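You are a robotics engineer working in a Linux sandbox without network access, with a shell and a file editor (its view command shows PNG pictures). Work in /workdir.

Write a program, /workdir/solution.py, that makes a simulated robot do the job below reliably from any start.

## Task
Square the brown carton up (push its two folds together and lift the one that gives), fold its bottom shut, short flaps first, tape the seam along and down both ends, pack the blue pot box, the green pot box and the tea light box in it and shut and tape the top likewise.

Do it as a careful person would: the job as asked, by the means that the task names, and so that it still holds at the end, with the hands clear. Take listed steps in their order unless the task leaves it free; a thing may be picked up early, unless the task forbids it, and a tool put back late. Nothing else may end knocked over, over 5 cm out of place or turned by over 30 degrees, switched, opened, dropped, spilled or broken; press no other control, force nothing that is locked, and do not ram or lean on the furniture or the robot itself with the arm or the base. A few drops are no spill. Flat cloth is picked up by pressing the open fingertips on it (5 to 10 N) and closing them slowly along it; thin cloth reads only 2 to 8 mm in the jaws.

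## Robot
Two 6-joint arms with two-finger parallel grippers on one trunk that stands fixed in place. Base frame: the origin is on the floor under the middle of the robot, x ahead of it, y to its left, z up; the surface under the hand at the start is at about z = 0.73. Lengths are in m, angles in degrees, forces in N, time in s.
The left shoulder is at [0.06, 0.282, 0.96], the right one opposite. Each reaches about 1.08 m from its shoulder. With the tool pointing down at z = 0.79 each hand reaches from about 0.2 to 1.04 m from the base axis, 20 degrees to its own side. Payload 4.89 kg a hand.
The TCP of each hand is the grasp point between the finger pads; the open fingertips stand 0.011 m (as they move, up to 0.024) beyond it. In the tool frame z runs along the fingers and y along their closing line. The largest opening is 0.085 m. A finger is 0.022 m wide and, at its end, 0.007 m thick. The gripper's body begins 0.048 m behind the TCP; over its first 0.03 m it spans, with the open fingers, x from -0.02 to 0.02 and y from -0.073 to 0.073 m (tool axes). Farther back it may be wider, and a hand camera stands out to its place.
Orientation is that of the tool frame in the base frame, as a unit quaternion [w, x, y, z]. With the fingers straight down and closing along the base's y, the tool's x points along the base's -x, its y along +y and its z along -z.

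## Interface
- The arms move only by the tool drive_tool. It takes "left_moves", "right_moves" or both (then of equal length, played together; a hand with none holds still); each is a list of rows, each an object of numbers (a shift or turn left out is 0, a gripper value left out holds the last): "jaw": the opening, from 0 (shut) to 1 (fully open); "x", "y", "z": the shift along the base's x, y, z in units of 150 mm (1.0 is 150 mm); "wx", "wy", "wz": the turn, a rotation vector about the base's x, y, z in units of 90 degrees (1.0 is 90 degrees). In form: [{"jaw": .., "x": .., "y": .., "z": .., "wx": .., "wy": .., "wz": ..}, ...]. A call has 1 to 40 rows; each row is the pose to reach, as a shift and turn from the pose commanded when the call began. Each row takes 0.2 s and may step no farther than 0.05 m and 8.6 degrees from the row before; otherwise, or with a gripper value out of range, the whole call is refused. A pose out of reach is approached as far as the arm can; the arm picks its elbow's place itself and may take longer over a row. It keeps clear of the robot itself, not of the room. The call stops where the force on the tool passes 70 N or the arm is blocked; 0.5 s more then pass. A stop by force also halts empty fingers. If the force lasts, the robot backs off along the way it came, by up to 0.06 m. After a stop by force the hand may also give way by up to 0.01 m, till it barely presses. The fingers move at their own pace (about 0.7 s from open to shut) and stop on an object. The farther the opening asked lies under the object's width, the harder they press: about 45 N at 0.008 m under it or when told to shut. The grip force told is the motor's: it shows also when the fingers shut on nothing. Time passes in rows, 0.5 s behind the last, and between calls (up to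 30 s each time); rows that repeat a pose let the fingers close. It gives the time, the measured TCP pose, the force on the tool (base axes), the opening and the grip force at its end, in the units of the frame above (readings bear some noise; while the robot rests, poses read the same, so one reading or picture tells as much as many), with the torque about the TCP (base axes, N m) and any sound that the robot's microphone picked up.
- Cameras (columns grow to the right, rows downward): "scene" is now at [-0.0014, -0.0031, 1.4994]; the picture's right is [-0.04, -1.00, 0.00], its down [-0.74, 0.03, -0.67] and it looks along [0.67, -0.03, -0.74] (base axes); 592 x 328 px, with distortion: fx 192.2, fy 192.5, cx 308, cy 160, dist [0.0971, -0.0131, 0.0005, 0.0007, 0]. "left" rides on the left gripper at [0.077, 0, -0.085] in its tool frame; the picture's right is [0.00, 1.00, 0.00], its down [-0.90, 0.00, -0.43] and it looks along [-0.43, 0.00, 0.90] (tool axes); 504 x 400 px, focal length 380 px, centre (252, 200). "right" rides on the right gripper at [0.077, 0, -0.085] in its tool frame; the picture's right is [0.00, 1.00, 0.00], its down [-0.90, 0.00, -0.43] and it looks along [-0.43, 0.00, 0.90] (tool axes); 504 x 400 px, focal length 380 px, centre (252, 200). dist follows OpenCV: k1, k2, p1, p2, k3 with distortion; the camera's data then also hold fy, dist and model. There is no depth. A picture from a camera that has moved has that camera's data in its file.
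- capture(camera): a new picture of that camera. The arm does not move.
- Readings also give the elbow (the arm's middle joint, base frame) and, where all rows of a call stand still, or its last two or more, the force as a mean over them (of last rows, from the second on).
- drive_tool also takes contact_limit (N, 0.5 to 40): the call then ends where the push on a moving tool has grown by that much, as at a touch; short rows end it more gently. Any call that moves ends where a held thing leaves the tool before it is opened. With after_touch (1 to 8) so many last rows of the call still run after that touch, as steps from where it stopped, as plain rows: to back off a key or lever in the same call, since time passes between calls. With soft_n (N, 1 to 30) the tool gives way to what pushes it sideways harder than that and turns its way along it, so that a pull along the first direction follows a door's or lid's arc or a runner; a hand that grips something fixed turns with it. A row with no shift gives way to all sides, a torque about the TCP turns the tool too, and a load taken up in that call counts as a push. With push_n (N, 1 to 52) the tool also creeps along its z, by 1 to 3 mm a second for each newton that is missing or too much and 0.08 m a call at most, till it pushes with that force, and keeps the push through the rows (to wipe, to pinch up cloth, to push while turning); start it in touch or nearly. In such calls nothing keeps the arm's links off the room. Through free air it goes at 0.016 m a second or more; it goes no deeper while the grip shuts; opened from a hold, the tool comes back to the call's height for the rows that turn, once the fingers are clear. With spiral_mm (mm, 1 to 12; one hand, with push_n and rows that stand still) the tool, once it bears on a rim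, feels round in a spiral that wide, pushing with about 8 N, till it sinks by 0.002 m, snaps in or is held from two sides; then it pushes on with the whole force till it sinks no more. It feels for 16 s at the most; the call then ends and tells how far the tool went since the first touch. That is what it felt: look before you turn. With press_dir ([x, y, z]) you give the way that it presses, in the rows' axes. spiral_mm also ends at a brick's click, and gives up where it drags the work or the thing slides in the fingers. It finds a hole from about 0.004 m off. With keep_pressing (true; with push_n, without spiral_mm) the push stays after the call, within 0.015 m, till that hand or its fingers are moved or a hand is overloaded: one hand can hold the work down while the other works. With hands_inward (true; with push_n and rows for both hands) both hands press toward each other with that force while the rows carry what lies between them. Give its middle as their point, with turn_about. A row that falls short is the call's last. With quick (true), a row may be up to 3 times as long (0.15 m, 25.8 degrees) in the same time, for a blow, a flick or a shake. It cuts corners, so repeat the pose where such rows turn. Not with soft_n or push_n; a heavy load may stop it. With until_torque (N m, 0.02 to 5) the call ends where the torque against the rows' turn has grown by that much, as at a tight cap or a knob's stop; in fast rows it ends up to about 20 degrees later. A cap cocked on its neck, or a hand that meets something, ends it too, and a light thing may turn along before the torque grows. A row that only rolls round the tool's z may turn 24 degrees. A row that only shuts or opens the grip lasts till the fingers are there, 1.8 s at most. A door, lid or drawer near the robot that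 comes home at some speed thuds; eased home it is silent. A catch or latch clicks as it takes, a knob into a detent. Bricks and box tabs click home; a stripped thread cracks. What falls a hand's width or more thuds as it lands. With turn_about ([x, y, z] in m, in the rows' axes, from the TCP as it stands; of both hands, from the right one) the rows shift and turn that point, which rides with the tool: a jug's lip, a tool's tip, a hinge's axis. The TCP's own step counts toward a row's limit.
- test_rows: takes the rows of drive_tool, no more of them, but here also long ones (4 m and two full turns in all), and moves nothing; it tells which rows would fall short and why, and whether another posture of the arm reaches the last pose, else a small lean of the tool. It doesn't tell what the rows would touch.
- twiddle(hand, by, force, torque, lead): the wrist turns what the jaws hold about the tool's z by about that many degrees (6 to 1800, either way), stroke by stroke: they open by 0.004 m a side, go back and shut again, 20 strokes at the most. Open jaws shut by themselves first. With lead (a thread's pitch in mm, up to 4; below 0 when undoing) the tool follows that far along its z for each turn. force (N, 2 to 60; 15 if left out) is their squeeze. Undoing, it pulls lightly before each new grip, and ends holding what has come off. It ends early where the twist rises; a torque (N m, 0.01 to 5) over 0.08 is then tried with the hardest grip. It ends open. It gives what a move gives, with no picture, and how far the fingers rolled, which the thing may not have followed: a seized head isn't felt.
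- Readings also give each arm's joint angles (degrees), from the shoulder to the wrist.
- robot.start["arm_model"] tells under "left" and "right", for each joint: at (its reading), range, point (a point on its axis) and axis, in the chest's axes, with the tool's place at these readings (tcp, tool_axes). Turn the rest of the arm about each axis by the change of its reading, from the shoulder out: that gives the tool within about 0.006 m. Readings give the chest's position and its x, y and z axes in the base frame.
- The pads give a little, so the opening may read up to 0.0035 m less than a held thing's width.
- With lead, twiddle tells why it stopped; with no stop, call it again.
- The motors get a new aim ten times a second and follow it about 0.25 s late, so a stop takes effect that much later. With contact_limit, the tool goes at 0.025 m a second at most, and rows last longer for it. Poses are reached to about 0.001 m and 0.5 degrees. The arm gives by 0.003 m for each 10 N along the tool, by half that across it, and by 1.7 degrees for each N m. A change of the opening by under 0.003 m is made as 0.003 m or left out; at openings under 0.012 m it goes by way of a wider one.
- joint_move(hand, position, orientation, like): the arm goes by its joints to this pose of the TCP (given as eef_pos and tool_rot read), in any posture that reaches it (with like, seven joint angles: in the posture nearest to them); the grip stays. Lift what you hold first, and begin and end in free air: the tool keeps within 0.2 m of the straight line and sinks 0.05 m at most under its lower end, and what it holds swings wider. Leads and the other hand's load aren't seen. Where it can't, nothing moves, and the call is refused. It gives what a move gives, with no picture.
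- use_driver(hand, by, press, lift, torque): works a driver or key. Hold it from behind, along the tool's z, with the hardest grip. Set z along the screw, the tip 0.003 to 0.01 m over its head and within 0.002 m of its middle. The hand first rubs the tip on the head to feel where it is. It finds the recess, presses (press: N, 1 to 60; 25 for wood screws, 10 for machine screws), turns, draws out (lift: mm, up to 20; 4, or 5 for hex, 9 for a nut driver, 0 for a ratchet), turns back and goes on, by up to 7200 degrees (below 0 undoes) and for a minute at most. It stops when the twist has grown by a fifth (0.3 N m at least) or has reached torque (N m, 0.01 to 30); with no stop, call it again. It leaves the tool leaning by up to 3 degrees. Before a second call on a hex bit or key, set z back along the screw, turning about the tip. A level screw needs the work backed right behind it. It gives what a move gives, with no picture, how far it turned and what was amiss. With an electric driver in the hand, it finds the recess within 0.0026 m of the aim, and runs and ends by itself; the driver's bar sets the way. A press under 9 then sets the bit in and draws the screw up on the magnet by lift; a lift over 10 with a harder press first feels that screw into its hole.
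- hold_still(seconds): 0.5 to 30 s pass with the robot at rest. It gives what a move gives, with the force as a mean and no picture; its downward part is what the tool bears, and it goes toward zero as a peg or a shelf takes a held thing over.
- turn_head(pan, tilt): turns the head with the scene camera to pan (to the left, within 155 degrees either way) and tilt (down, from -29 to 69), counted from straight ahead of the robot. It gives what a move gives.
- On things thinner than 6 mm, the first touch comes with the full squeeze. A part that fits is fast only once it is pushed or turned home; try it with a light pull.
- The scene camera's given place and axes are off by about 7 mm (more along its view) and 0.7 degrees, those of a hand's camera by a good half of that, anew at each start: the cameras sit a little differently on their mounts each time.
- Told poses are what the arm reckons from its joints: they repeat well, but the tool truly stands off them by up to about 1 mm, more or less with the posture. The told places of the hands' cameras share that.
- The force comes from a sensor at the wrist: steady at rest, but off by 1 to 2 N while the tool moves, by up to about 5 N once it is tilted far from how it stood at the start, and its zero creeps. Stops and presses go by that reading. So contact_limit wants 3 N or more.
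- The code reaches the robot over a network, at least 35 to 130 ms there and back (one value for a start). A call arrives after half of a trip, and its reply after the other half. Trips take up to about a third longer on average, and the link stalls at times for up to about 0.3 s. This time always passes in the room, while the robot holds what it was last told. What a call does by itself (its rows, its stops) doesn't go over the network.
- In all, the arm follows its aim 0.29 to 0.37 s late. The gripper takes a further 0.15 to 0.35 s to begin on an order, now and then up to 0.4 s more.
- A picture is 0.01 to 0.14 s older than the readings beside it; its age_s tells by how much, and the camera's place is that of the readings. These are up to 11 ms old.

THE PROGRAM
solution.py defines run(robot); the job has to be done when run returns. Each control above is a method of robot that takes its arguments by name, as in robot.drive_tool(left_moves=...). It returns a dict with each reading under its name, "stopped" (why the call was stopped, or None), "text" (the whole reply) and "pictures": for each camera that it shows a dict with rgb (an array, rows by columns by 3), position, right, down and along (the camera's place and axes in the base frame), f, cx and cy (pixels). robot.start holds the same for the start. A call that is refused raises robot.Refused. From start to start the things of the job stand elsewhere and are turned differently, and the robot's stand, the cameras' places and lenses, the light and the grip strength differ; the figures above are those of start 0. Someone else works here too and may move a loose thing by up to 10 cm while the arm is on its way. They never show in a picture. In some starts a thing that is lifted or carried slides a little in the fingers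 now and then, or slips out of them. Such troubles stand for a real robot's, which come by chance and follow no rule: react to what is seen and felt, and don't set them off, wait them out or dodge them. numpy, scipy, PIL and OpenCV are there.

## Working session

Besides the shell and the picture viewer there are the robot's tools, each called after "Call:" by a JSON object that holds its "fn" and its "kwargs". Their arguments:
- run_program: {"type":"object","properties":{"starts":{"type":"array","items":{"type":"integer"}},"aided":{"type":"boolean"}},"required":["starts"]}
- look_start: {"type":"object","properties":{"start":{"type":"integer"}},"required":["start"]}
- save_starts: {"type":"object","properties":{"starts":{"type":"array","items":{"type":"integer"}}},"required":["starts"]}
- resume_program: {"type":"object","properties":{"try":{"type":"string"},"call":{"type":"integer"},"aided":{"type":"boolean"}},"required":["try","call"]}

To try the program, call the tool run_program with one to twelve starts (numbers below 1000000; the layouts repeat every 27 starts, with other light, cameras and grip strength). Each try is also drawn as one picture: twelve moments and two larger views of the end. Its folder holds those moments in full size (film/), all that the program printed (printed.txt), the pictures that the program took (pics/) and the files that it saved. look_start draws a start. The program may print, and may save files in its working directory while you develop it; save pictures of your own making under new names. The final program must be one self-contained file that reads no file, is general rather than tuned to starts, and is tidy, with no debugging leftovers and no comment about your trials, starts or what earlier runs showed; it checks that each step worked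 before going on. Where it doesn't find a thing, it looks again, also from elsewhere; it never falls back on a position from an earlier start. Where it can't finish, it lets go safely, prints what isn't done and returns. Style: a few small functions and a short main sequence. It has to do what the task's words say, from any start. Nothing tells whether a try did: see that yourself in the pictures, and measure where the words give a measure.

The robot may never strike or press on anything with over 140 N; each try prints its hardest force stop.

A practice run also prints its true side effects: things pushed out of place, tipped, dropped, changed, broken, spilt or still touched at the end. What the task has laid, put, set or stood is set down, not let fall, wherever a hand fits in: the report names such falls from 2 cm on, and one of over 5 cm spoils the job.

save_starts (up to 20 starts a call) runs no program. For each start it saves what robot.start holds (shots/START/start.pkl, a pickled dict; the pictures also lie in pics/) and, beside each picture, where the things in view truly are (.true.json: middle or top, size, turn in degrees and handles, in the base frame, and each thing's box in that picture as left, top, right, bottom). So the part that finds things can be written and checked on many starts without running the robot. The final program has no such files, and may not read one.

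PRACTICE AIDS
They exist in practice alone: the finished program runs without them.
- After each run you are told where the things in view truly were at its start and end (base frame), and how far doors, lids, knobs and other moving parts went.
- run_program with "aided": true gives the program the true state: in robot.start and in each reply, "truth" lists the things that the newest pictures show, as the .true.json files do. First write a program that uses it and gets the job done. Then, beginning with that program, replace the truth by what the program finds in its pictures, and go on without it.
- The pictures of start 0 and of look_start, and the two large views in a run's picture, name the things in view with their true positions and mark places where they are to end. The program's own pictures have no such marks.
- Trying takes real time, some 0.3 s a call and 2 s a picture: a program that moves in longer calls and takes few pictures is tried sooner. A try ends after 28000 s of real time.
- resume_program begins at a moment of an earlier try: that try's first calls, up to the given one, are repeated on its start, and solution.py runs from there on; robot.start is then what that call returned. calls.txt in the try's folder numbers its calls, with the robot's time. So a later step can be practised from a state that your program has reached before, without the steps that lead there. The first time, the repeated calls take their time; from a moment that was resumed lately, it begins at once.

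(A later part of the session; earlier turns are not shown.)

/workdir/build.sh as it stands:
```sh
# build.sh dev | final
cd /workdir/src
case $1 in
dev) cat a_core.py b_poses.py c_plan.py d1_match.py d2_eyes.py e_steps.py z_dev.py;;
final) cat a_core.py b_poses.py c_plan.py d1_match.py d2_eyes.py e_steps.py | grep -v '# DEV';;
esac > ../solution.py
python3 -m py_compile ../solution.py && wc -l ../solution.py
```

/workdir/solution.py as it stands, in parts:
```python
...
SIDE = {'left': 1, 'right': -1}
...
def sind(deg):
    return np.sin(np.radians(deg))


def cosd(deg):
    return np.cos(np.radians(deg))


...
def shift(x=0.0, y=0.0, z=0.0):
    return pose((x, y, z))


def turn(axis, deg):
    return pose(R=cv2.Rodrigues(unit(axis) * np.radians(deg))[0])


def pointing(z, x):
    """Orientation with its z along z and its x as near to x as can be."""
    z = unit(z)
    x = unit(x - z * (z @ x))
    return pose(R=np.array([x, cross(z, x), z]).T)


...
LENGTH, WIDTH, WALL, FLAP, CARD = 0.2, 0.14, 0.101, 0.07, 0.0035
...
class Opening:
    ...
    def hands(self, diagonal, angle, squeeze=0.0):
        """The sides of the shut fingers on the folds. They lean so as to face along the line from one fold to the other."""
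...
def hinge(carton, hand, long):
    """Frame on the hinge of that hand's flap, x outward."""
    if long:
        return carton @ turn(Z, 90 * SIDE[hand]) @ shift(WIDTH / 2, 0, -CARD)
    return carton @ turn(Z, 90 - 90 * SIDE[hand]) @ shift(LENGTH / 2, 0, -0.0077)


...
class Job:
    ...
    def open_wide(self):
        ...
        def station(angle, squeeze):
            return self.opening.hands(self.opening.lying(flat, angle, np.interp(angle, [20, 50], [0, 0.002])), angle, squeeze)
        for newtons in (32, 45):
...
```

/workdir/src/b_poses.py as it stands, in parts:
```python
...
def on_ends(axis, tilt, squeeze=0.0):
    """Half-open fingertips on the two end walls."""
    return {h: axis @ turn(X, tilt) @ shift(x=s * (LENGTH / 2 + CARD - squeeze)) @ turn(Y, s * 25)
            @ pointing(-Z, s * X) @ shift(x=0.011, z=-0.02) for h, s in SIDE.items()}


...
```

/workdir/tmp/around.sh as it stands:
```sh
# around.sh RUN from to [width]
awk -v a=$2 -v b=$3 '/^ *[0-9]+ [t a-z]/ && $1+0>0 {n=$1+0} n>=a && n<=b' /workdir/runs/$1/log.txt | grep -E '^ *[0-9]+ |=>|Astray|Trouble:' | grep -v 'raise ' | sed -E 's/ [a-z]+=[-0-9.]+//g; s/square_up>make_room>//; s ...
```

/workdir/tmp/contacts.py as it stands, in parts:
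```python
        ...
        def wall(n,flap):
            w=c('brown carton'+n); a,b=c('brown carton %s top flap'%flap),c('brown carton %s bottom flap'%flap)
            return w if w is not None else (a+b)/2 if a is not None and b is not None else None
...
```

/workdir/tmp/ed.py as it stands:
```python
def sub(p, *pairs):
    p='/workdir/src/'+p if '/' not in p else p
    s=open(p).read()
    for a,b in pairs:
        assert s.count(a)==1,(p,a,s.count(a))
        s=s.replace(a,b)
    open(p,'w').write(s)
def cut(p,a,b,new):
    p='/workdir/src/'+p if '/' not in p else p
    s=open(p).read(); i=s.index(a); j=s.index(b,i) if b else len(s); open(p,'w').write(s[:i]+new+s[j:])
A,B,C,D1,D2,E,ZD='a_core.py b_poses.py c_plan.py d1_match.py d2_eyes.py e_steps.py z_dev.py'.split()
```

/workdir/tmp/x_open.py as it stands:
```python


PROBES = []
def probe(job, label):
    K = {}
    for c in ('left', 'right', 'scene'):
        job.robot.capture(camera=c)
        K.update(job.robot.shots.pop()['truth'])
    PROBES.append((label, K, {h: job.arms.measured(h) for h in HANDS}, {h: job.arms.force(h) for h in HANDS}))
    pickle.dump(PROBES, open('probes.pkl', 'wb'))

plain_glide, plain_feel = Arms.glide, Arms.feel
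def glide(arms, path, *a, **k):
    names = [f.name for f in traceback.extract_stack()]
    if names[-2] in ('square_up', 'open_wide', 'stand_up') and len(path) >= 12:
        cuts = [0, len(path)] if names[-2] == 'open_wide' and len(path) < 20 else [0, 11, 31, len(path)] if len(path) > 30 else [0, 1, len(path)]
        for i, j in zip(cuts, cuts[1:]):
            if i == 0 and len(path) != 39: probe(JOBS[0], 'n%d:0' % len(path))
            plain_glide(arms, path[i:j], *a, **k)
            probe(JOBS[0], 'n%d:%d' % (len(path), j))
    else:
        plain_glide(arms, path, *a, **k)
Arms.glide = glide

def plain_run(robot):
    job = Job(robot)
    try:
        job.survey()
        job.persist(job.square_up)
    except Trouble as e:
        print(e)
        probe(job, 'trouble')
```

```bash
cd /workdir; export OMP_NUM_THREADS=1; python3 tmp/contacts.py '051_*'; bash tmp/around.sh 051_start133 5 83 210
```

```text
051_start126
   n16:0   a  2.8  L x -0.7 depth  2.1 along  -6 skew  -2 tilt  30  R x -0.3 depth  7.7 along   2 skew  -1 tilt -30  low 0.3 F 38
   n16:16  a 34.7  L x -0.4 depth  1.4 along  -5 skew  -1 tilt  30  R x -0.4 depth  8.0 along   2 skew  -1 tilt -30  low -0.5 F 5
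   n39:11  a 58.7  L x -0.5 depth  2.0 along  -6 skew  -2 tilt  30  R x  0.2 depth  7.8 along   1 skew  -1 tilt -31  low 6.0 F 3
   n39:31  a110.1  L x -0.6 depth  1.2 along  -4 skew  -1 tilt  31  R x  0.7 depth  6.5 along   2 skew  -2 tilt -31  low 5.5 F 1
   n39:39  a128.7  L x -0.1 depth  6.6 along  -8 skew   1 tilt  29  R x  0.3 depth  4.5 along   2 skew   0 tilt -30  low -0.2 F 4
   n16:0   a135.0  L x -0.5 depth 21.0 along  -8 skew   2 tilt  30  R x -0.6 depth -2.4 along   3 skew   1 tilt -30  low 4.0 F 21
   n16:1   a135.0  L x -0.7 depth 21.3 along  -9 skew   2 tilt  30  R x -0.3 depth -2.1 along   4 skew   2 tilt -31  low 63.5 F 17
   n16:16  a135.0  L x  0.7 depth  9.7 along -10 skew  -6 tilt  42  R x-17.3 depth-44.2 along -48 skew  -9 tilt -40  low 239.0 F 3
   n19:0   a135.0  L x  0.8 depth  7.8 along  -3 skew  -3 tilt  32  R x-12.5 depth-34.9 along -27 skew  -4 tilt -32  low 121.3 F 4
   n19:1   a122.9  L x  0.6 depth 10.8 along  -6 skew  -0 tilt  30  R x-17.8 depth-46.2 along -22 skew  -0 tilt -30  low 121.0 F 1
   n19:19  a 98.0  L x 78.8 depth 29.0 along -16 skew   0 tilt  30  R x 56.5 depth-117.5 along -58 skew   0 tilt -30  low 121.0 F 0
051_start127
   n16:0   a  2.7  L x -1.2 depth  2.0 along  -6 skew  -2 tilt  30  R x -0.9 depth  7.8 along   3 skew   0 tilt -30  low -0.5 F 39
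   n16:16  a 34.6  L x -0.6 depth  1.7 along  -5 skew  -1 tilt  30  R x  0.4 depth  7.6 along   3 skew  -0 tilt -30  low -0.2 F 6
   n39:11  a 58.3  L x -0.4 depth  1.3 along  -5 skew  -1 tilt  31  R x  1.0 depth  7.9 along   3 skew  -1 tilt -31  low 6.5 F 4
   n39:31  a110.0  L x -0.7 depth  1.3 along  -5 skew  -1 tilt  32  R x  0.9 depth  5.6 along   2 skew  -2 tilt -32  low 5.0 F 2
   n39:39  a128.8  L x -0.1 depth  8.6 along  -6 skew   1 tilt  30  R x  0.6 depth  2.2 along   3 skew   1 tilt -30  low 0.0 F 4
   n16:0   a135.0  L x -0.1 depth 20.2 along -11 skew  -2 tilt  30  R x -4.1 depth-12.7 along  -6 skew  -2 tilt -29  low 0.5 F 18
   n16:1   a135.0  L x  0.2 depth 21.5 along -12 skew  -2 tilt  30  R x -4.2 depth-13.1 along  -7 skew  -2 tilt -29  low 60.5 F 16
   n16:16  a135.0  L x -0.7 depth 20.7 along -11 skew  -1 tilt  30  R x -6.0 depth-16.9 along  -9 skew  -2 tilt -30  low 259.0 F 15
   n19:0   a135.0  L x -0.9 depth 20.9 along -12 skew  -0 tilt  30  R x -6.0 depth-17.5 along  -8 skew  -1 tilt -30  low 121.0 F 15
   n19:1   a124.7  L x  0.7 depth 25.0 along -13 skew  -0 tilt  30  R x-10.9 depth-28.5 along -13 skew  -0 tilt -30  low 121.0 F 0
   n19:19  a 97.4  L x 73.5 depth 44.0 along -23 skew   0 tilt  30  R x 54.2 depth-96.8 along -48 skew  -0 tilt -30  low 121.0 F -0
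051_start133
   n16:0   a  2.0  L x  0.6 depth  2.1 along  -0 skew  -1 tilt  30  R x  1.1 depth  7.8 along   3 skew   1 tilt -30  low 1.0 F 34
   n16:16  a 35.0  L x -0.4 depth  2.6 along   0 skew   0 tilt  30  R x -0.0 depth  8.4 along   4 skew   0 tilt -30  low 0.0 F 8
   n39:11  a 59.2  L x -0.1 depth  2.1 along  -0 skew   0 tilt  30  R x  1.4 depth  6.7 along   3 skew  -0 tilt -30  low 6.8 F 3
   n39:31  a110.1  L x -0.5 depth  1.9 along   1 skew   1 tilt  30  R x  1.3 depth  5.1 along   2 skew   0 tilt -30  low 5.2 F 2
   n39:39  a129.7  L x  0.2 depth 10.2 along  -0 skew   4 tilt  29  R x  1.6 depth  2.2 along   3 skew   3 tilt -30  low 0.0 F 3
   n16:0   a135.0  L x -0.4 depth 13.0 along   1 skew   4 tilt  31  R x  0.1 depth -1.1 along   3 skew   4 tilt -31  low -0.2 F 18
   n16:1   a135.0  L x -0.0 depth 13.4 along   0 skew   4 tilt  30  R x -0.3 depth -1.2 along   3 skew   4 tilt -31  low 59.5 F 14
   n16:16  a131.3  L x  0.9 depth 31.3 along -48 skew  -4 tilt   5  R x -6.4 depth-19.5 along  55 skew   2 tilt  -5  low 151.0 F 1
   trouble a131.1  L x  0.7 depth 17.7 along   9 skew  -3 tilt  29  R x-11.8 depth-34.0 along -42 skew  -4 tilt -28  low 120.5 F 1
051_start82
   n16:0   a  2.5  L x -0.9 depth  1.3 along  -2 skew  -1 tilt  20  R x -0.8 depth  7.0 along   3 skew   0 tilt -20  low 0.0 F 38
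   n16:16  a 33.8  L x -0.9 depth  2.0 along  -3 skew  -0 tilt  20  R x  0.0 depth  6.7 along   3 skew   0 tilt -20  low 0.5 F 5
   n39:11  a 57.3  L x -0.3 depth  1.6 along  -2 skew  -0 tilt  20  R x  1.2 depth  6.3 along   3 skew  -0 tilt -21  low 7.0 F 3
   n39:31  a109.3  L x -1.6 depth  0.7 along  -2 skew   0 tilt  21  R x -0.2 depth  6.3 along   3 skew  -1 tilt -21  low 5.7 F 2
   n39:39  a128.6  L x -0.3 depth  3.8 along  -2 skew   1 tilt  20  R x  0.1 depth  5.6 along   3 skew   0 tilt -20  low 0.2 F 4
   n16:0   a135.0  L x -0.1 depth 10.3 along   0 skew   3 tilt  20  R x  0.3 depth  0.7 along   3 skew   3 tilt -21  low -0.5 F 17
   n16:1   a135.0  L x -1.0 depth 10.3 along  -0 skew   3 tilt  20  R x -0.7 depth  0.9 along   3 skew   3 tilt -21  low 58.8 F 17
   n16:16  a135.0  L x -1.6 depth 11.8 along  -3 skew   2 tilt  20  R x -0.7 depth  1.5 along   4 skew   2 tilt -20  low 258.0 F 16
   n19:0   a135.0  L x -1.6 depth 11.6 along  -1 skew   2 tilt  20  R x -1.1 depth  1.2 along   5 skew   2 tilt -20  low 120.5 F 17
   n19:1   a131.8  L x -0.8 depth 18.5 along -10 skew   0 tilt  20  R x -0.5 depth -0.1 along   4 skew  -0 tilt -20  low 121.0 F -0
   n19:19  a 97.5  L x 50.2 depth 38.5 along -17 skew   0 tilt  20  R x 52.2 depth-14.3 along  -1 skew  -0 tilt -20  low 121.0 F -1
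  5 survey>survey right 
   => missing [] {'board': 0.44, 'leaflet': 0.46, 'tape gun': 0.7, 'tea light box': 0.74, 'green pot box': 0.61, 'blue pot box': 0.61, 'flat carton': 0.29}
  6 t34 locate>travel x4 L p[0.728 0.16  1.051] F[-0.4 -1.   0.5] w0.0853 g0  
  7 locate>find left 
   => flat carton sup 0.37 moved [0.3 -0.4 0.0 mm -0.3 deg] error [1.3 -0.8 0.0 mm -0.2 deg]  []
  8 t41 square_up>reach_folds>approach>travel x17 L p[0.586 0.287 0.84 ] F[0.2 0.2 0.7] w0.0000 g19 R p[ 0.805 -0.028  0.839] F[-0.4 -0.3  0.6] w0.0000 g26  
  9 square_up>reach_folds>approach>confirm>find left 
 10 square_up>reach_folds>approach>confirm>find right 
   => flat carton sup 0.36 moved [1.1 -60.4 0.0 mm -1.9 deg] error [2.2 -61.2 0.0 mm -2.1 deg]  []
<run_path>.Astray: the flat carton is not where it should be
 11 t46 locate>travel x9 R p[0.672 0.136 1.052] F[ 0.  -0.9 -0.2] w0.0853 g0  
 12 locate>find right 
   => flat carton sup 0.36 moved [0.6 0.4 0.0 mm -0.1 deg] error [2.0 -0.4 0.0 mm -0.4 deg]  []
 13 t48 locate>travel x1 R p[0.671 0.138 1.052] F[-0.6 -0.6  0.2] w0.0853 g0  
 14 locate>find right 
   => flat carton sup 0.36 moved [-0.5 -0.2 0.0 mm -0.0 deg] error [1.5 -0.5 0.0 mm -0.4 deg]  []
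 15 t54 square_up>reach_folds>approach>travel x9 L p[0.586 0.287 0.84 ] F[0.  0.2 1. ] w0.0000 g19 R p[ 0.804 -0.029  0.839] F[-0.8 -1.   0.4] w0.0000 g26  
 16 square_up>reach_folds>approach>confirm>find left 
 17 square_up>reach_folds>approach>confirm>find right 
   => flat carton sup 0.36 moved [0.6 -60.7 0.0 mm -1.8 deg] error [1.7 -61.2 0.0 mm -2.2 deg]  []
 18 t57 square_up>reach_folds x2 L p[0.586 0.287 0.815] F[0.2 0.6 0.6] w0.0000 g19 R p[ 0.804 -0.029  0.814] F[-0.5 -0.8  1. ] w0.0000 g26  
 19 t59 square_up>reach_folds x3 L p[0.586 0.287 0.77 ] F[-0.1  0.7  0.8] w0.0000 g19 R p[ 0.804 -0.029  0.769] F[ 0.2 -0.7  0.2] w0.0000 g26  
 20 t60 square_up>reach_folds x3 L p[0.586 0.287 0.765] F[ 0.1 -0.3  0.9] w0.0000 g19 R p[ 0.804 -0.029  0.765] F[-0.6 -0.6  2.6] w0.0000 g26  
 21 t62 square_up>open_wide>feel x3 L p[0.586 0.287 0.765] F[ 0.3 -0.1  1.1] w0.0000 g19 R p[ 0.804 -0.029  0.765] F[-0.5 -0.7  0.5] w0.0000 g26  
 22 t63 square_up>open_wide>feel x3 L p[0.592 0.279 0.765] F[0.1 0.1 1.2] w0.0000 g19 R p[ 0.799 -0.02   0.765] F[-0.3 -1.9  0.7] w0.0000 g25  
 23 t64 square_up>open_wide>feel x3 L p[0.593 0.278 0.765] F[-2.2  3.3  1.6] w0.0000 g23 R p[ 0.798 -0.019  0.765] F[ 1.6 -4.3  0.4] w0.0000 g23  
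 24 t66 square_up>open_wide>feel x3 L p[0.593 0.277 0.765] F[-5.8  9.5  3.3] w0.0000 g23 R p[ 0.798 -0.019  0.765] F[ 5.2 -9.3  0.7] w0.0000 g23  
 25 t67 square_up>open_wide>feel x3 L p[0.594 0.277 0.765] F[-11.   16.2   3.5] w0.0000 g23 R p[ 0.798 -0.02   0.766] F[ 10.6 -17.4  -0.1] w0.0000 g23  
 26 t68 square_up>open_wide>feel x3 L p[0.595 0.276 0.765] F[-16.9  23.6   5.5] w0.0000 g23 R p[ 0.799 -0.02   0.767] F[ 13.8 -22.    0.6] w0.0000 g23  
 27 t69 square_up>open_wide>feel x3 L p[0.595 0.276 0.765] F[-18.6  29.5   6.1] w0.0000 g23 R p[ 0.799 -0.02   0.767] F[ 19.  -27.8   0.6] w0.0000 g23  
 28 square_up>open_wide>probe left 
 29 square_up>open_wide>probe right 
 30 square_up>open_wide>probe scene 
 31 t73 square_up>open_wide x16 L p[0.601 0.267 0.834] F[-4.5  6.3  1.5] w0.0000 g24 R p[ 0.797 -0.018  0.794] F[ 2.9 -6.9 -0.8] w0.0000 g23  
 32 square_up>open_wide>probe left 
 33 square_up>open_wide>probe right 
 34 square_up>open_wide>probe scene 
 35 t76 square_up>open_wide x11 L p[0.607 0.257 0.868] F[-1.6  3.2  0.9] w0.0000 g23 R p[ 0.79  -0.008  0.836] F[ 1.3 -3.2 -0.3] w0.0000 g22  
 36 square_up>open_wide>probe left 
 37 square_up>open_wide>probe right 
 38 square_up>open_wide>probe scene 
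 39 t81 square_up>open_wide x20 L p[0.639 0.211 0.931] F[-0.7  0.7  0.6] w0.0000 g19 R p[0.769 0.024 0.878] F[ 0.4 -2.7 -0.5] w0.0000 g23  
 40 square_up>open_wide>probe left 
 41 square_up>open_wide>probe right 
 42 square_up>open_wide>probe scene 
 43 t83 square_up>open_wide x8 L p[0.656 0.186 0.94 ] F[-1.4  1.6  2.5] w0.0000 g19 R p[0.757 0.04  0.882] F[ 0.8 -1.8 -1.4] w0.0000 g26  
 44 square_up>open_wide>probe left 
 45 square_up>open_wide>probe right 
 46 square_up>open_wide>probe scene 
 47 t85 square_up>open_wide>feel x3 L p[0.659 0.181 0.944] F[-0.4  1.   2.3] w0.0000 g19 R p[0.755 0.043 0.884] F[ 0.  -1.9 -1. ] w0.0000 g26  
 48 t86 square_up>open_wide>feel x3 L p[0.66  0.18  0.945] F[-1.6  1.1  2.8] w0.0000 g19 R p[0.754 0.045 0.885] F[ 2.2 -2.4  0.4] w0.0000 g26  
 49 t87 square_up>open_wide>feel x3 L p[0.661 0.178 0.944] F[-2.3  1.3  2.7] w0.0000 g19 R p[0.753 0.046 0.884] F[ 2.1 -2.5 -0.5] w0.0000 g26  
 50 t88 square_up>open_wide>feel x3 L p[0.662 0.178 0.944] F[-3.8  5.   4.9] w0.0000 g23 R p[0.752 0.047 0.883] F[ 3.6 -5.6 -2.8] w0.0000 g26  
 51 t90 square_up>open_wide>feel x3 L p[0.663 0.177 0.945] F[-5.3  7.5  5.8] w0.0000 g23 R p[0.752 0.047 0.883] F[ 4.9 -9.4  0.2] w0.0000 g23  
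 52 t91 square_up>open_wide>feel x3 L p[0.664 0.176 0.947] F[-8.1 11.8  7.7] w0.0000 g23 R p[0.752 0.047 0.881] F[  6.8 -12.2  -0.7] w0.0000 g23  
 53 t92 square_up>open_wide>feel x3 L p[0.665 0.176 0.947] F[-9.2 13.7  9.4] w0.0000 g22 R p[0.752 0.047 0.881] F[  8.4 -15.3  -0.8] w0.0000 g23  
 54 square_up>probe left 
 55 square_up>probe right 
 56 square_up>probe scene 
 57 t94 square_up x3 L p[0.664 0.176 1.006] F[-6.  10.1  7. ] w0.0000 g22 R p[0.751 0.048 0.94 ] F[  6.6 -10.8  -6.9] w0.0000 g23  
 58 square_up>probe left 
 59 square_up>probe right 
 60 square_up>probe scene 
 61 t98 square_up x15 L p[0.607 0.136 1.015] F[-0.3  0.8  0.4] w0.0000 g19 R p[ 0.558 -0.015  1.014] F[-1.2 -0.7 -1. ] w0.0000 g26  
 62 square_up>probe left 
 63 square_up>probe right 
 64 square_up>probe scene 
 65 square_up left 
 66 square_up right 
 67 square_up scene 
 68 t101 square_up>feel x11 L p[0.606 0.137 0.89 ] F[-0.6  1.   1.7] w0.0000 g19 R p[ 0.558 -0.015  0.89 ] F[-1.6 -0.8  0.5] w0.0000 g26  
 69 t102 square_up>feel x3 L p[0.606 0.137 0.887] F[-1.   2.1  1.7] w0.0000 g19 R p[ 0.558 -0.015  0.887] F[-0.9 -2.2  1.7] w0.0000 g25  
 70 t103 square_up>feel x3 L p[0.606 0.137 0.884] F[-0.8  0.8  1.4] w0.0000 g19 R p[ 0.558 -0.015  0.884] F[-1.9 -1.3  1.4] w0.0000 g26  
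 71 t104 square_up>feel x3 L p[0.606 0.137 0.881] F[-0.9  1.   1.9] w0.0000 g19 R p[ 0.558 -0.015  0.881] F[-1.2 -1.3  1.2] w0.0000 g25  
 72 t106 square_up>feel x3 L p[0.606 0.137 0.878] F[-0.7  0.5  2.7] w0.0000 g19 R p[ 0.558 -0.015  0.878] F[-0.9 -1.1  0.6] w0.0000 g26  
 73 t107 square_up>feel x3 L p[0.606 0.137 0.875] F[-0.9  1.   1.2] w0.0000 g19 R p[ 0.558 -0.015  0.875] F[-1.  -1.4  0.9] w0.0000 g26  
 74 t108 square_up>feel x3 L p[0.606 0.137 0.872] F[-0.9  1.2  1.1] w0.0000 g20 R p[ 0.558 -0.015  0.872] F[-1.2 -1.   1.3] w0.0000 g25  
 75 t110 square_up>feel x3 L p[0.606 0.137 0.869] F[-1.   0.9  1.1] w0.0000 g19 R p[ 0.558 -0.015  0.868] F[-1.  -0.7  1.2] w0.0000 g26  
 76 t111 square_up>feel x3 L p[0.606 0.137 0.865] F[-1.   0.6  1.9] w0.0000 g18 R p[ 0.558 -0.015  0.865] F[-1.2 -1.3  0.7] w0.0000 g26  
 77 t112 square_up>feel x3 L p[0.607 0.137 0.862] F[-0.2  1.3  1.6] w0.0000 g19 R p[ 0.558 -0.015  0.863] F[-1.2 -0.6  0.5] w0.0000 g26  
 78 t113 square_up>feel x3 L p[0.606 0.137 0.859] F[-0.8  1.4  1.3] w0.0000 g19 R p[ 0.558 -0.015  0.86 ] F[-1.  -1.2  1. ] w0.0000 g25  
 79 t114 square_up>feel x3 L p[0.606 0.137 0.857] F[-1.   0.9  1.5] w0.0000 g19 R p[ 0.558 -0.015  0.857] F[-1.1 -1.3  0.5] w0.0000 g25  
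<run_path>.Trouble: nothing was felt where something should be
 80 probe left 
 81 probe right 
 82 probe scene 
 83  scene 
```

```bash
cd /workdir; export OMP_NUM_THREADS=1
python3 tmp/contacts.py '049_*' | cut -c1-150 | head -26; grep -n "lean\|deep" old/src_047/b_poses.py | head -5; cat tmp/e3.py | head -5 | cut -c1-200
```

```text
049_start126
   n52:0   a  2.5  L x -0.4 depth  1.9 along  -6 skew  -2 tilt  30  R x -0.3 depth  8.4 along   1 skew  -1 tilt -30  low -0.2 F 29
   n52:12  a 32.4  L x -0.7 depth  1.5 along  -6 skew  -2 tilt  30  R x -0.3 depth  7.6 along   1 skew  -1 tilt -30  low -0.5 F 4
   n52:24  a 58.0  L x -0.9 depth -1.1 along  -4 skew  -1 tilt  30  R x  0.7 depth  7.3 along   1 skew  -1 tilt -30  low 6.5 F 3
   n52:36  a 89.5  L x -1.4 depth -0.5 along  -4 skew  -2 tilt  31  R x  0.5 depth  7.0 along   1 skew  -2 tilt -30  low 5.2 F 2
   n52:44  a109.7  L x -0.5 depth -0.1 along  -5 skew  -2 tilt  31  R x  1.6 depth  5.9 along   1 skew  -1 tilt -30  low 5.2 F 2
   n52:52  a129.4  L x -1.0 depth  0.5 along  -5 skew  -3 tilt  31  R x  0.4 depth  7.9 along   2 skew  -3 tilt -30  low 0.0 F 4
   n16:0   a135.0  L x -0.5 depth  0.4 along  -5 skew  -3 tilt  31  R x  0.5 depth  7.6 along   1 skew  -2 tilt -30  low 0.0 F 17
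   n16:1   a135.0  L x -1.2 depth  0.3 along  -4 skew  -3 tilt  31  R x  0.4 depth  8.4 along   2 skew  -2 tilt -30  low 57.3 F 13
   n16:8   a135.0  L x -1.3 depth  0.8 along  -5 skew  -3 tilt  31  R x -0.2 depth  7.7 along   1 skew  -2 tilt -29  low 121.5 F 15
   n16:16  a135.0  L x -0.9 depth  0.5 along  -5 skew  -3 tilt  31  R x  0.6 depth  5.5 along   1 skew  -1 tilt -30  low 255.5 F 14
   n19:0   a135.0  L x -1.7 depth  0.7 along  -5 skew  -1 tilt  31  R x -0.1 depth  5.2 along   1 skew  -1 tilt -30  low 121.0 F 14
   n19:1   a135.0  L x  0.1 depth -0.2 along  -4 skew  -2 tilt  30  R x  0.7 depth  5.2 along   2 skew  -2 tilt -29  low 121.5 F 3
   n19:9   a 98.3  L x  2.4 depth -0.3 along  -3 skew  -0 tilt  30  R x  5.2 depth  2.9 along   5 skew   0 tilt -30  low 121.0 F 0
   n19:19  a 98.3  L x 51.2 depth  2.3 along  -5 skew  -0 tilt  30  R x 50.1 depth-16.1 along  -4 skew   0 tilt -30  low 121.0 F 0
049_start127
   n52:0   a  2.6  L x -0.1 depth  1.7 along  -6 skew  -2 tilt  30  R x  0.1 depth  8.2 along   1 skew  -0 tilt -31  low -0.2 F 30
   n52:12  a 32.5  L x -0.9 depth  2.7 along  -6 skew  -1 tilt  30  R x -0.0 depth  7.6 along   1 skew  -1 tilt -30  low 0.0 F 7
   n52:24  a 58.2  L x -1.2 depth -1.3 along  -3 skew  -1 tilt  30  R x  0.9 depth  7.9 along   2 skew  -1 tilt -30  low 5.8 F 4
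   n52:36  a 89.6  L x -2.2 depth  0.3 along  -5 skew  -1 tilt  30  R x  0.5 depth  6.3 along   1 skew  -1 tilt -30  low 5.2 F 3
   n52:44  a110.0  L x -0.8 depth -0.5 along  -3 skew  -1 tilt  31  R x  0.6 depth  6.0 along   1 skew  -1 tilt -30  low 4.5 F 2
   n52:52  a129.6  L x -0.9 depth  0.1 along  -4 skew  -2 tilt  31  R x  0.8 depth  7.6 along   1 skew  -2 tilt -30  low 0.0 F 5
   n16:0   a135.0  L x -0.8 depth -0.1 along  -4 skew  -3 tilt  30  R x  0.7 depth  8.4 along   1 skew  -2 tilt -30  low 0.0 F 19
   n16:1   a135.0  L x -1.5 depth  0.5 along  -4 skew  -3 tilt  30  R x -0.2 depth  8.6 along   1 skew  -2 tilt -30  low 57.3 F 13
   n16:8   a135.0  L x -1.9 depth  0.6 along  -4 skew  -2 tilt  30  R x  0.2 depth  8.8 along   2 skew  -1 tilt -30  low 120.0 F 13
   n16:16  a135.0  L x -1.1 depth  1.3 along  -6 skew  -2 tilt  31  R x  0.2 depth  7.2 along   1 skew  -2 tilt -30  low 255.8 F 16
42:        deep, lean = np.interp(angle, [110, 128], [0, 0.008]), np.interp(angle, [20, 60], [0, 12])
43:        return {h: diagonal @ shift(s * half, 0, s * high - deep - self.lower[h]) @ turn(Y, s * lean) @ turn(X, -self.tilt)
54:def on_flap(at, angle, lean, radius, gap=0.0, inner=False, spread=False, yaw=0, camera=1):
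56:    R = turn(Z, yaw) @ turn(Y, lean) @ pointing(-Z, camera * X)
64:    lean = np.interp(angle, [100, 150], [20, 0])
exec(open('/workdir/tmp/ed.py').read())
cut(B,"    def hands(self, diagonal","def hinge(",'''    def hands(self, diagonal, angle, squeeze=0.0):
        """The sides of the shut fingers on the folds. They lean so as to face along the line from one fold to the other."""
        half = 0.17 * cosd(angle / 2) + CARD * sind(angle / 2) - squeeze
        high, deep = 0.03 * self.gives * sind(angle / 2), np.interp(angle, [110, 128], [0, 0.008])
```

```bash
cd /workdir; export OMP_NUM_THREADS=1; cat > tmp/e4.py <<'E'
exec(open('/workdir/tmp/ed.py').read())
cut(B,"    def hands(self, diagonal","def hinge(",'''    def hands(self, diagonal, angle, squeeze=0.0):
        """The sides of the shut fingers on the folds.

        One fingertip stays hooked in the fold that gives; the other slides on under its fold, to lie flat on the end wall."""
        half, high = 0.17 * cosd(angle / 2) + CARD * sind(angle / 2) - squeeze, 0.03 * self.gives * sind(angle / 2)
        lean = {self.gives: np.interp(angle, [20, 60], [0, 14]), -self.gives: np.interp(angle, [15, 45], [0, 22])}
        deep = {self.gives: 0.0, -self.gives: np.interp(angle, [35, 65], [0, 0.012])}
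        return {h: diagonal @ shift(s * half, 0, s * high - self.lower[h]) @ turn(Y, s * lean[s]) @ shift(z=-deep[s]) @ turn(X, -self.tilt)
                @ pointing(-Z, s * X) @ shift(x=0.011, z=-0.024) for h, s in SIDE.items()}


''')
sub(E,("np.interp(angle, [20, 50], [0, 0.002])","np.interp(angle, [20, 35, 70, 90], [0, -0.002, -0.003, 0])"))
E
python3 tmp/e4.py; bash build.sh dev; cat tmp/x_open.py >> solution.py; python3 -m py_compile solution.py
```

```text
1670 ../solution.py
```

Call:
{"fn": "run_program", "kwargs": {"starts": [133,127,126,82], "aided": true}}

```text
start 133: the program ran to its end; ended at 124 s after 87 calls; force stops 0; side effects: none; picture: runs/052_start133/film.png
truly, at the start (base frame, m): brown carton middle [0.665, 0.193, 0.744], turned -55.0 degrees; blue pot box middle [0.616, -0.172, 0.763], turned -37.0 degrees; brown carton inside top [0.628, 0.167, 0.815], turned -55.0 degrees; green pot box middle [0.485, -0.296, 0.763], turned 164.0 degrees; tea light box middle [0.44, -0.141, 0.76], turned -78.0 degrees; brown carton left wall middle [0.648, 0.217, 0.75], turned to 2.0 degrees (shut 90.0, open 0.0); brown carton left top flap middle [0.715, 0.264, 0.75], turned to 0.0 degrees (shut 90.0, open 0.0); brown carton left bottom flap middle [0.58, 0.17, 0.75], turned to 0.0 degrees (shut 90.0, open 0.0); brown carton front top flap middle [0.736, 0.242, 0.744], turned to 0.0 degrees (shut 90.0, open 0.0); brown carton front bottom flap middle [0.594, 0.143, 0.744], turned to 0.0 degrees (shut 90.0, open 0.0); brown carton back bottom flap middle [0.674, 0.028, 0.753], turned to 0.0 degrees (shut 90.0, open 0.0); brown carton right bottom flap middle [0.694, 0.006, 0.746], turned to -0.0 degrees (shut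 90.0, open 0.0); carton leaflet middle [0.851, -0.187, 0.863], turned -140.0 degrees; packing board middle [0.667, 0.074, 0.736], turned -135.0 degrees; brown carton back wall middle [0.745, 0.078, 0.753], turned to 178.0 degrees (shut 90.0, open 0.0); brown carton back top flap middle [0.815, 0.127, 0.753], turned to 0.0 degrees (shut 90.0, open 0.0)
truly, at the end (base frame, m): brown carton middle [0.557, 0.144, 0.863], turned -138.0 degrees; blue pot box middle [0.616, -0.172, 0.763], turned -37.0 degrees; brown carton inside top [0.604, 0.091, 0.908], turned -138.0 degrees; green pot box middle [0.485, -0.296, 0.763], turned 164.0 degrees; tea light box middle [0.44, -0.141, 0.76], turned -78.0 degrees; brown carton right wall middle [0.536, 0.029, 0.863], turned to 97.6 degrees (shut 90.0, open 0.0); brown carton back wall middle [0.666, 0.051, 0.863], turned to 82.4 degrees (shut 90.0, open 0.0); brown carton right bottom flap middle [0.535, 0.029, 0.946], turned to -0.0 degrees (shut 90.0, open 0.0); brown carton back bottom flap middle [0.666, 0.051, 0.95], turned to 0.0 degrees (shut 90.0, open 0.0); brown carton right top flap middle [0.535, 0.029, 0.781], turned to -0.0 degrees (shut 90.0, open 0.0); brown carton back top flap middle [0.665, 0.051, 0.777], turned to 0.6 degrees (shut 90.0, open 0.0); brown carton front bottom flap middle [0.557, 0.144, 0.95], turned to 0.0 degrees (shut 90.0, open 0.0); packing board middle [0.667, 0.074, 0.736], turned -135.0 degrees; brown carton left bottom flap middle [0.687, 0.165, 0.946], turned to 0.0 degrees (shut 90.0, open 0.0); brown carton front top flap middle [0.557, 0.144, 0.777], turned to -0.1 degrees (shut 90.0, open 0.0); brown carton left wall middle [0.687, 0.165, 0.863], turned to 97.6 degrees (shut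 90.0, open 0.0)
truly, parts that move: brown carton left wall turns from 90 (shut) to 0 (open) degrees: 2 at the start, 2 to 135 on the way, 97.6 at the end; brown carton left top flap turns from 90 (shut) to 0 (open) degrees: 0 at the start, 0 to 0 on the way, 0 at the end; brown carton left bottom flap turns from 90 (shut) to 0 (open) degrees: 0 at the start, 0 to 0 on the way, 0 at the end; brown carton front top flap turns from 90 (shut) to 0 (open) degrees: 0 at the start, -0.1 to 0.1 on the way, -0.1 at the end; brown carton front bottom flap turns from 90 (shut) to 0 (open) degrees: 0 at the start, 0 to 0 on the way, 0 at the end; brown carton back bottom flap turns from 90 (shut) to 0 (open) degrees: 0 at the start, 0 to 0 on the way, 0 at the end; brown carton right bottom flap turns from 90 (shut) to 0 (open) degrees: -0 at the start, -0 to -0 on the way, -0 at the end; brown carton back wall turns from 90 (shut) to 0 (open) degrees: 178 at the start, 45 to 178 on the way, 82.4 at the end
10:the flat carton is not where it should be

start 127: the program ran to its end; ended at 213 s after 124 calls; force stops 0; side effects: none; picture: runs/052_start127/film.png
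truly, at the start (base frame, m): brown carton middle [0.66, 0.179, 0.744], turned -124.0 degrees; blue pot box middle [0.55, -0.119, 0.763], turned 21.0 degrees; brown carton inside top [0.623, 0.204, 0.815], turned -124.0 degrees; green pot box middle [0.358, -0.199, 0.763], turned -37.0 degrees; tea light box middle [0.388, -0.046, 0.76], turned 23.0 degrees; brown carton left bottom flap middle [0.609, 0.25, 0.75], turned to 0.0 degrees (shut 90.0, open 0.0); brown carton front bottom flap middle [0.589, 0.228, 0.744], turned to 0.0 degrees (shut 90.0, open 0.0); brown carton left wall middle [0.677, 0.204, 0.75], turned to 2.0 degrees (shut 90.0, open 0.0); brown carton back bottom flap middle [0.51, 0.112, 0.753], turned to 0.0 degrees (shut 90.0, open 0.0); brown carton right bottom flap middle [0.496, 0.085, 0.746], turned to -0.0 degrees (shut 90.0, open 0.0); brown carton right top flap middle [0.632, -0.008, 0.746], turned to -0.0 degrees (shut 90.0, open 0.0); brown carton back wall middle [0.581, 0.064, 0.753], turned to 178.0 degrees (shut 90.0, open 0.0); brown carton back top flap middle [0.652, 0.015, 0.753], turned to 0.0 degrees (shut 90.0, open 0.0); brown carton right wall middle [0.564, 0.039, 0.746], turned to 2.0 degrees (shut 90.0, open 0.0); brown carton left top flap middle [0.745, 0.157, 0.75], turned to 0.0 degrees (shut 90.0, open 0.0); brown carton front top flap middle [0.731, 0.13, 0.744], turned to 0.0 degrees (shut 90.0, open 0.0)
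truly, at the end (base frame, m): brown carton middle [0.544, 0.119, 0.863], turned -134.0 degrees; blue pot box middle [0.535, -0.161, 0.763], turned -43.0 degrees; brown carton inside top [0.596, 0.069, 0.908], turned -134.0 degrees; green pot box middle [0.358, -0.199, 0.763], turned -37.0 degrees; tea light box middle [0.392, -0.083, 0.76], turned 137.0 degrees; brown carton right wall middle [0.532, 0.003, 0.863], turned to 98.4 degrees (shut 90.0, open 0.0); brown carton back wall middle [0.661, 0.034, 0.863], turned to 81.6 degrees (shut 90.0, open 0.0); brown carton right bottom flap middle [0.532, 0.004, 0.946], turned to 0.1 degrees (shut 90.0, open 0.0); brown carton back bottom flap middle [0.661, 0.034, 0.95], turned to 0.0 degrees (shut 90.0, open 0.0); brown carton right top flap middle [0.531, 0.004, 0.781], turned to -0.0 degrees (shut 90.0, open 0.0); brown carton back top flap middle [0.661, 0.034, 0.777], turned to -0.0 degrees (shut 90.0, open 0.0); brown carton front bottom flap middle [0.544, 0.119, 0.95], turned to 0.0 degrees (shut 90.0, open 0.0); packing board middle [0.644, 0.055, 0.736], turned -133.0 degrees; brown carton left bottom flap middle [0.673, 0.15, 0.946], turned to 0.0 degrees (shut 90.0, open 0.0); carton leaflet middle [0.798, -0.28, 0.863], turned -133.0 degrees; brown carton front top flap middle [0.545, 0.119, 0.777], turned to 0.3 degrees (shut 90.0, open 0.0)
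truly, parts that move: brown carton left bottom flap turns from 90 (shut) to 0 (open) degrees: 0 at the start, 0 to 0 on the way, 0 at the end; brown carton front bottom flap turns from 90 (shut) to 0 (open) degrees: 0 at the start, 0 to 0 on the way, 0 at the end; brown carton left wall turns from 90 (shut) to 0 (open) degrees: 2 at the start, 2 to 135 on the way, 98.4 at the end; brown carton back bottom flap turns from 90 (shut) to 0 (open) degrees: 0 at the start, 0 to 0 on the way, 0 at the end; brown carton right bottom flap turns from 90 (shut) to 0 (open) degrees: -0 at the start, -0 to 0.1 on the way, 0.1 at the end; brown carton right top flap turns from 90 (shut) to 0 (open) degrees: -0 at the start, -0 to -0 on the way, -0 at the end; brown carton back wall turns from 90 (shut) to 0 (open) degrees: 178 at the start, 45 to 178 on the way, 81.6 at the end; brown carton back top flap turns from 90 (shut) to 0 (open) degrees: 0 at the start, 0 to 0 on the way, -0 at the end

start 126: the program ran to its end; ended at 112 s after 78 calls; force stops 0; side effects: none; picture: runs/052_start126/film.png
truly, at the start (base frame, m): brown carton middle [0.667, 0.184, 0.744], turned -135.0 degrees; blue pot box middle [0.436, -0.062, 0.763], turned 141.0 degrees; brown carton inside top [0.636, 0.216, 0.815], turned -135.0 degrees; green pot box middle [0.415, -0.212, 0.763], turned -34.0 degrees; tea light box middle [0.323, -0.022, 0.76], turned -26.0 degrees; carton leaflet middle [0.827, -0.212, 0.863], turned -132.0 degrees; red tape gun middle [0.839, 0.343, 0.771], turned -50.0 degrees; brown carton left bottom flap middle [0.631, 0.264, 0.75], turned to 0.0 degrees (shut 90.0, open 0.0); brown carton left wall middle [0.689, 0.206, 0.75],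 turned to 2.0 degrees (shut 90.0, open 0.0); brown carton front bottom flap middle [0.606, 0.246, 0.744], turned to 0.0 degrees (shut 90.0, open 0.0); brown carton back top flap middle [0.629, 0.025, 0.753], turned to 0.0 degrees (shut 90.0, open 0.0); brown carton left top flap middle [0.747, 0.147, 0.75], turned to 0.0 degrees (shut 90.0, open 0.0); brown carton front top flap middle [0.728, 0.123, 0.744], turned to 0.0 degrees (shut 90.0, open 0.0); packing board middle [0.625, 0.128, 0.736], turned -135.0 degrees; brown carton back wall middle [0.568, 0.086, 0.753], turned to 178.0 degrees (shut 90.0, open 0.0); brown carton back bottom flap middle [0.507, 0.147, 0.753], turned to 0.0 degrees (shut 90.0, open 0.0)
truly, at the end (base frame, m): brown carton middle [0.515, 0.179, 0.863], turned -135.0 degrees; blue pot box middle [0.436, -0.062, 0.763], turned 141.0 degrees; brown carton inside top [0.566, 0.128, 0.908], turned -135.0 degrees; green pot box middle [0.416, -0.212, 0.763], turned -34.0 degrees; tea light box middle [0.323, -0.022, 0.76], turned -26.0 degrees; brown carton right wall middle [0.501, 0.063, 0.863], turned to 97.9 degrees (shut 90.0, open 0.0); brown carton back wall middle [0.63, 0.092, 0.863], turned to 82.1 degrees (shut 90.0, open 0.0); brown carton right bottom flap middle [0.501, 0.063, 0.946], turned to 0.1 degrees (shut 90.0, open 0.0); brown carton back bottom flap middle [0.63, 0.092, 0.95], turned to 0.0 degrees (shut 90.0, open 0.0); brown carton right top flap middle [0.501, 0.063, 0.781], turned to -0.0 degrees (shut 90.0, open 0.0); brown carton back top flap middle [0.63, 0.092, 0.777], turned to -0.1 degrees (shut 90.0, open 0.0); brown carton front bottom flap middle [0.515, 0.179, 0.95], turned to 0.0 degrees (shut 90.0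, open 0.0); brown carton left bottom flap middle [0.644, 0.207, 0.946], turned to 0.0 degrees (shut 90.0, open 0.0); packing board middle [0.625, 0.128, 0.736], turned -135.0 degrees; brown carton front top flap middle [0.515, 0.178, 0.777], turned to 0.3 degrees (shut 90.0, open 0.0); brown carton left wall middle [0.644, 0.207, 0.863], turned to 97.9 degrees (shut 90.0, open 0.0)
truly, parts that move: brown carton left bottom flap turns from 90 (shut) to 0 (open) degrees: 0 at the start, 0 to 0 on the way, 0 at the end; brown carton left wall turns from 90 (shut) to 0 (open) degrees: 2 at the start, 2 to 135 on the way, 97.9 at the end; brown carton front bottom flap turns from 90 (shut) to 0 (open) degrees: 0 at the start, 0 to 0 on the way, 0 at the end; brown carton back top flap turns from 90 (shut) to 0 (open) degrees: 0 at the start, -0.1 to 0 on the way, -0.1 at the end; brown carton left top flap turns from 90 (shut) to 0 (open) degrees: 0 at the start, 0 to 0 on the way, 0 at the end; brown carton front top flap turns from 90 (shut) to 0 (open) degrees: 0 at the start, 0 to 0.3 on the way, 0.3 at the end; brown carton back wall turns from 90 (shut) to 0 (open) degrees: 178 at the start, 45 to 178 on the way, 82.1 at the end; brown carton back bottom flap turns from 90 (shut) to 0 (open) degrees: 0 at the start, 0 to 0 on the way, 0 at the end

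start 82: the program ran to its end; ended at 255 s after 147 calls; force stops 0; side effects: none; picture: runs/052_start82/film.png
truly, at the start (base frame, m): blue pot box middle [0.371, 0.186, 0.763], turned 11.0 degrees; brown carton inside top [0.346, 0.483, 0.815], turned -86.0 degrees; green pot box middle [0.427, 0.103, 0.763], turned -118.0 degrees; tea light box middle [0.267, 0.111, 0.76], turned 95.0 degrees; brown carton left wall middle [0.388, 0.516, 0.75], turned to 2.0 degrees (shut 90.0, open 0.0); brown carton left top flap middle [0.471, 0.521, 0.75], turned to 0.0 degrees (shut 90.0, open 0.0); brown carton front top flap middle [0.477, 0.492, 0.744], turned to 0.0 degrees (shut 90.0, open 0.0); packing board middle [0.422, 0.474, 0.736], turned -90.0 degrees; brown carton left bottom flap middle [0.306, 0.51, 0.75], turned to 0.0 degrees (shut 90.0, open 0.0); brown carton front bottom flap middle [0.304, 0.48, 0.744], turned to 0.0 degrees (shut 90.0, open 0.0); brown carton back wall middle [0.4, 0.346, 0.753], turned to 178.0 degrees (shut 90.0, open 0.0); brown carton back top flap middle [0.486, 0.352, 0.753], turned to 0.0 degrees (shut 90.0, open 0.0); brown carton back bottom flap middle [0.314, 0.34, 0.753], turned to 0.0 degrees (shut 90.0, open 0.0); red tape gun middle [0.42, 0.777, 0.771], turned -5.0 degrees
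truly, at the end (base frame, m): brown carton middle [0.428, 0.189, 0.863], turned -121.0 degrees; blue pot box middle [0.625, 0.325, 0.751], turned -1.0 degrees; brown carton inside top [0.49, 0.152, 0.908], turned -121.0 degrees; green pot box middle [0.51, 0.645, 0.763], turned -90.0 degrees; brown carton right wall middle [0.442, 0.073, 0.863], turned to 97.7 degrees (shut 90.0, open 0.0); brown carton right bottom flap middle [0.441, 0.073, 0.946], turned to -0.0 degrees (shut 90.0, open 0.0); brown carton back wall middle [0.56, 0.131, 0.863], turned to 82.3 degrees (shut 90.0, open 0.0); brown carton right top flap middle [0.441, 0.073, 0.781], turned to -0.0 degrees (shut 90.0, open 0.0); brown carton back bottom flap middle [0.56, 0.131, 0.95], turned to 0.0 degrees (shut 90.0, open 0.0); brown carton back top flap middle [0.56, 0.131, 0.777], turned to 0.0 degrees (shut 90.0, open 0.0); brown carton left bottom flap middle [0.547, 0.247, 0.946], turned to 0.0 degrees (shut 90.0, open 0.0); brown carton front bottom flap middle [0.428, 0.189, 0.95], turned to 0.1 degrees (shut 90.0, open 0.0); brown carton front top flap middle [0.429, 0.188, 0.777], turned to 0.7 degrees (shut 90.0, open 0.0); brown carton left wall middle [0.547, 0.247, 0.863], turned to 97.7 degrees (shut 90.0, open 0.0); brown carton left top flap middle [0.547, 0.247, 0.781], turned to 0.0 degrees (shut 90.0, open 0.0); carton leaflet middle [0.766, 0.366, 0.863], turned -86.0 degrees
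truly, parts that move: brown carton left wall turns from 90 (shut) to 0 (open) degrees: 2 at the start, 2 to 135 on the way, 97.7 at the end; brown carton left top flap turns from 90 (shut) to 0 (open) degrees: 0 at the start, 0 to 0 on the way, 0 at the end; brown carton front top flap turns from 90 (shut) to 0 (open) degrees: 0 at the start, 0 to 0.7 on the way, 0.7 at the end; brown carton left bottom flap turns from 90 (shut) to 0 (open) degrees: 0 at the start, 0 to 0 on the way, 0 at the end; brown carton front bottom flap turns from 90 (shut) to 0 (open) degrees: 0 at the start, 0 to 0.1 on the way, 0.1 at the end; brown carton back wall turns from 90 (shut) to 0 (open) degrees: 178 at the start, 45 to 178 on the way, 82.3 at the end; brown carton back top flap turns from 90 (shut) to 0 (open) degrees: 0 at the start, 0 to 0 on the way, 0 at the end; brown carton back bottom flap turns from 90 (shut) to 0 (open) degrees: 0 at the start, 0 to 0 on the way, 0 at the end
```

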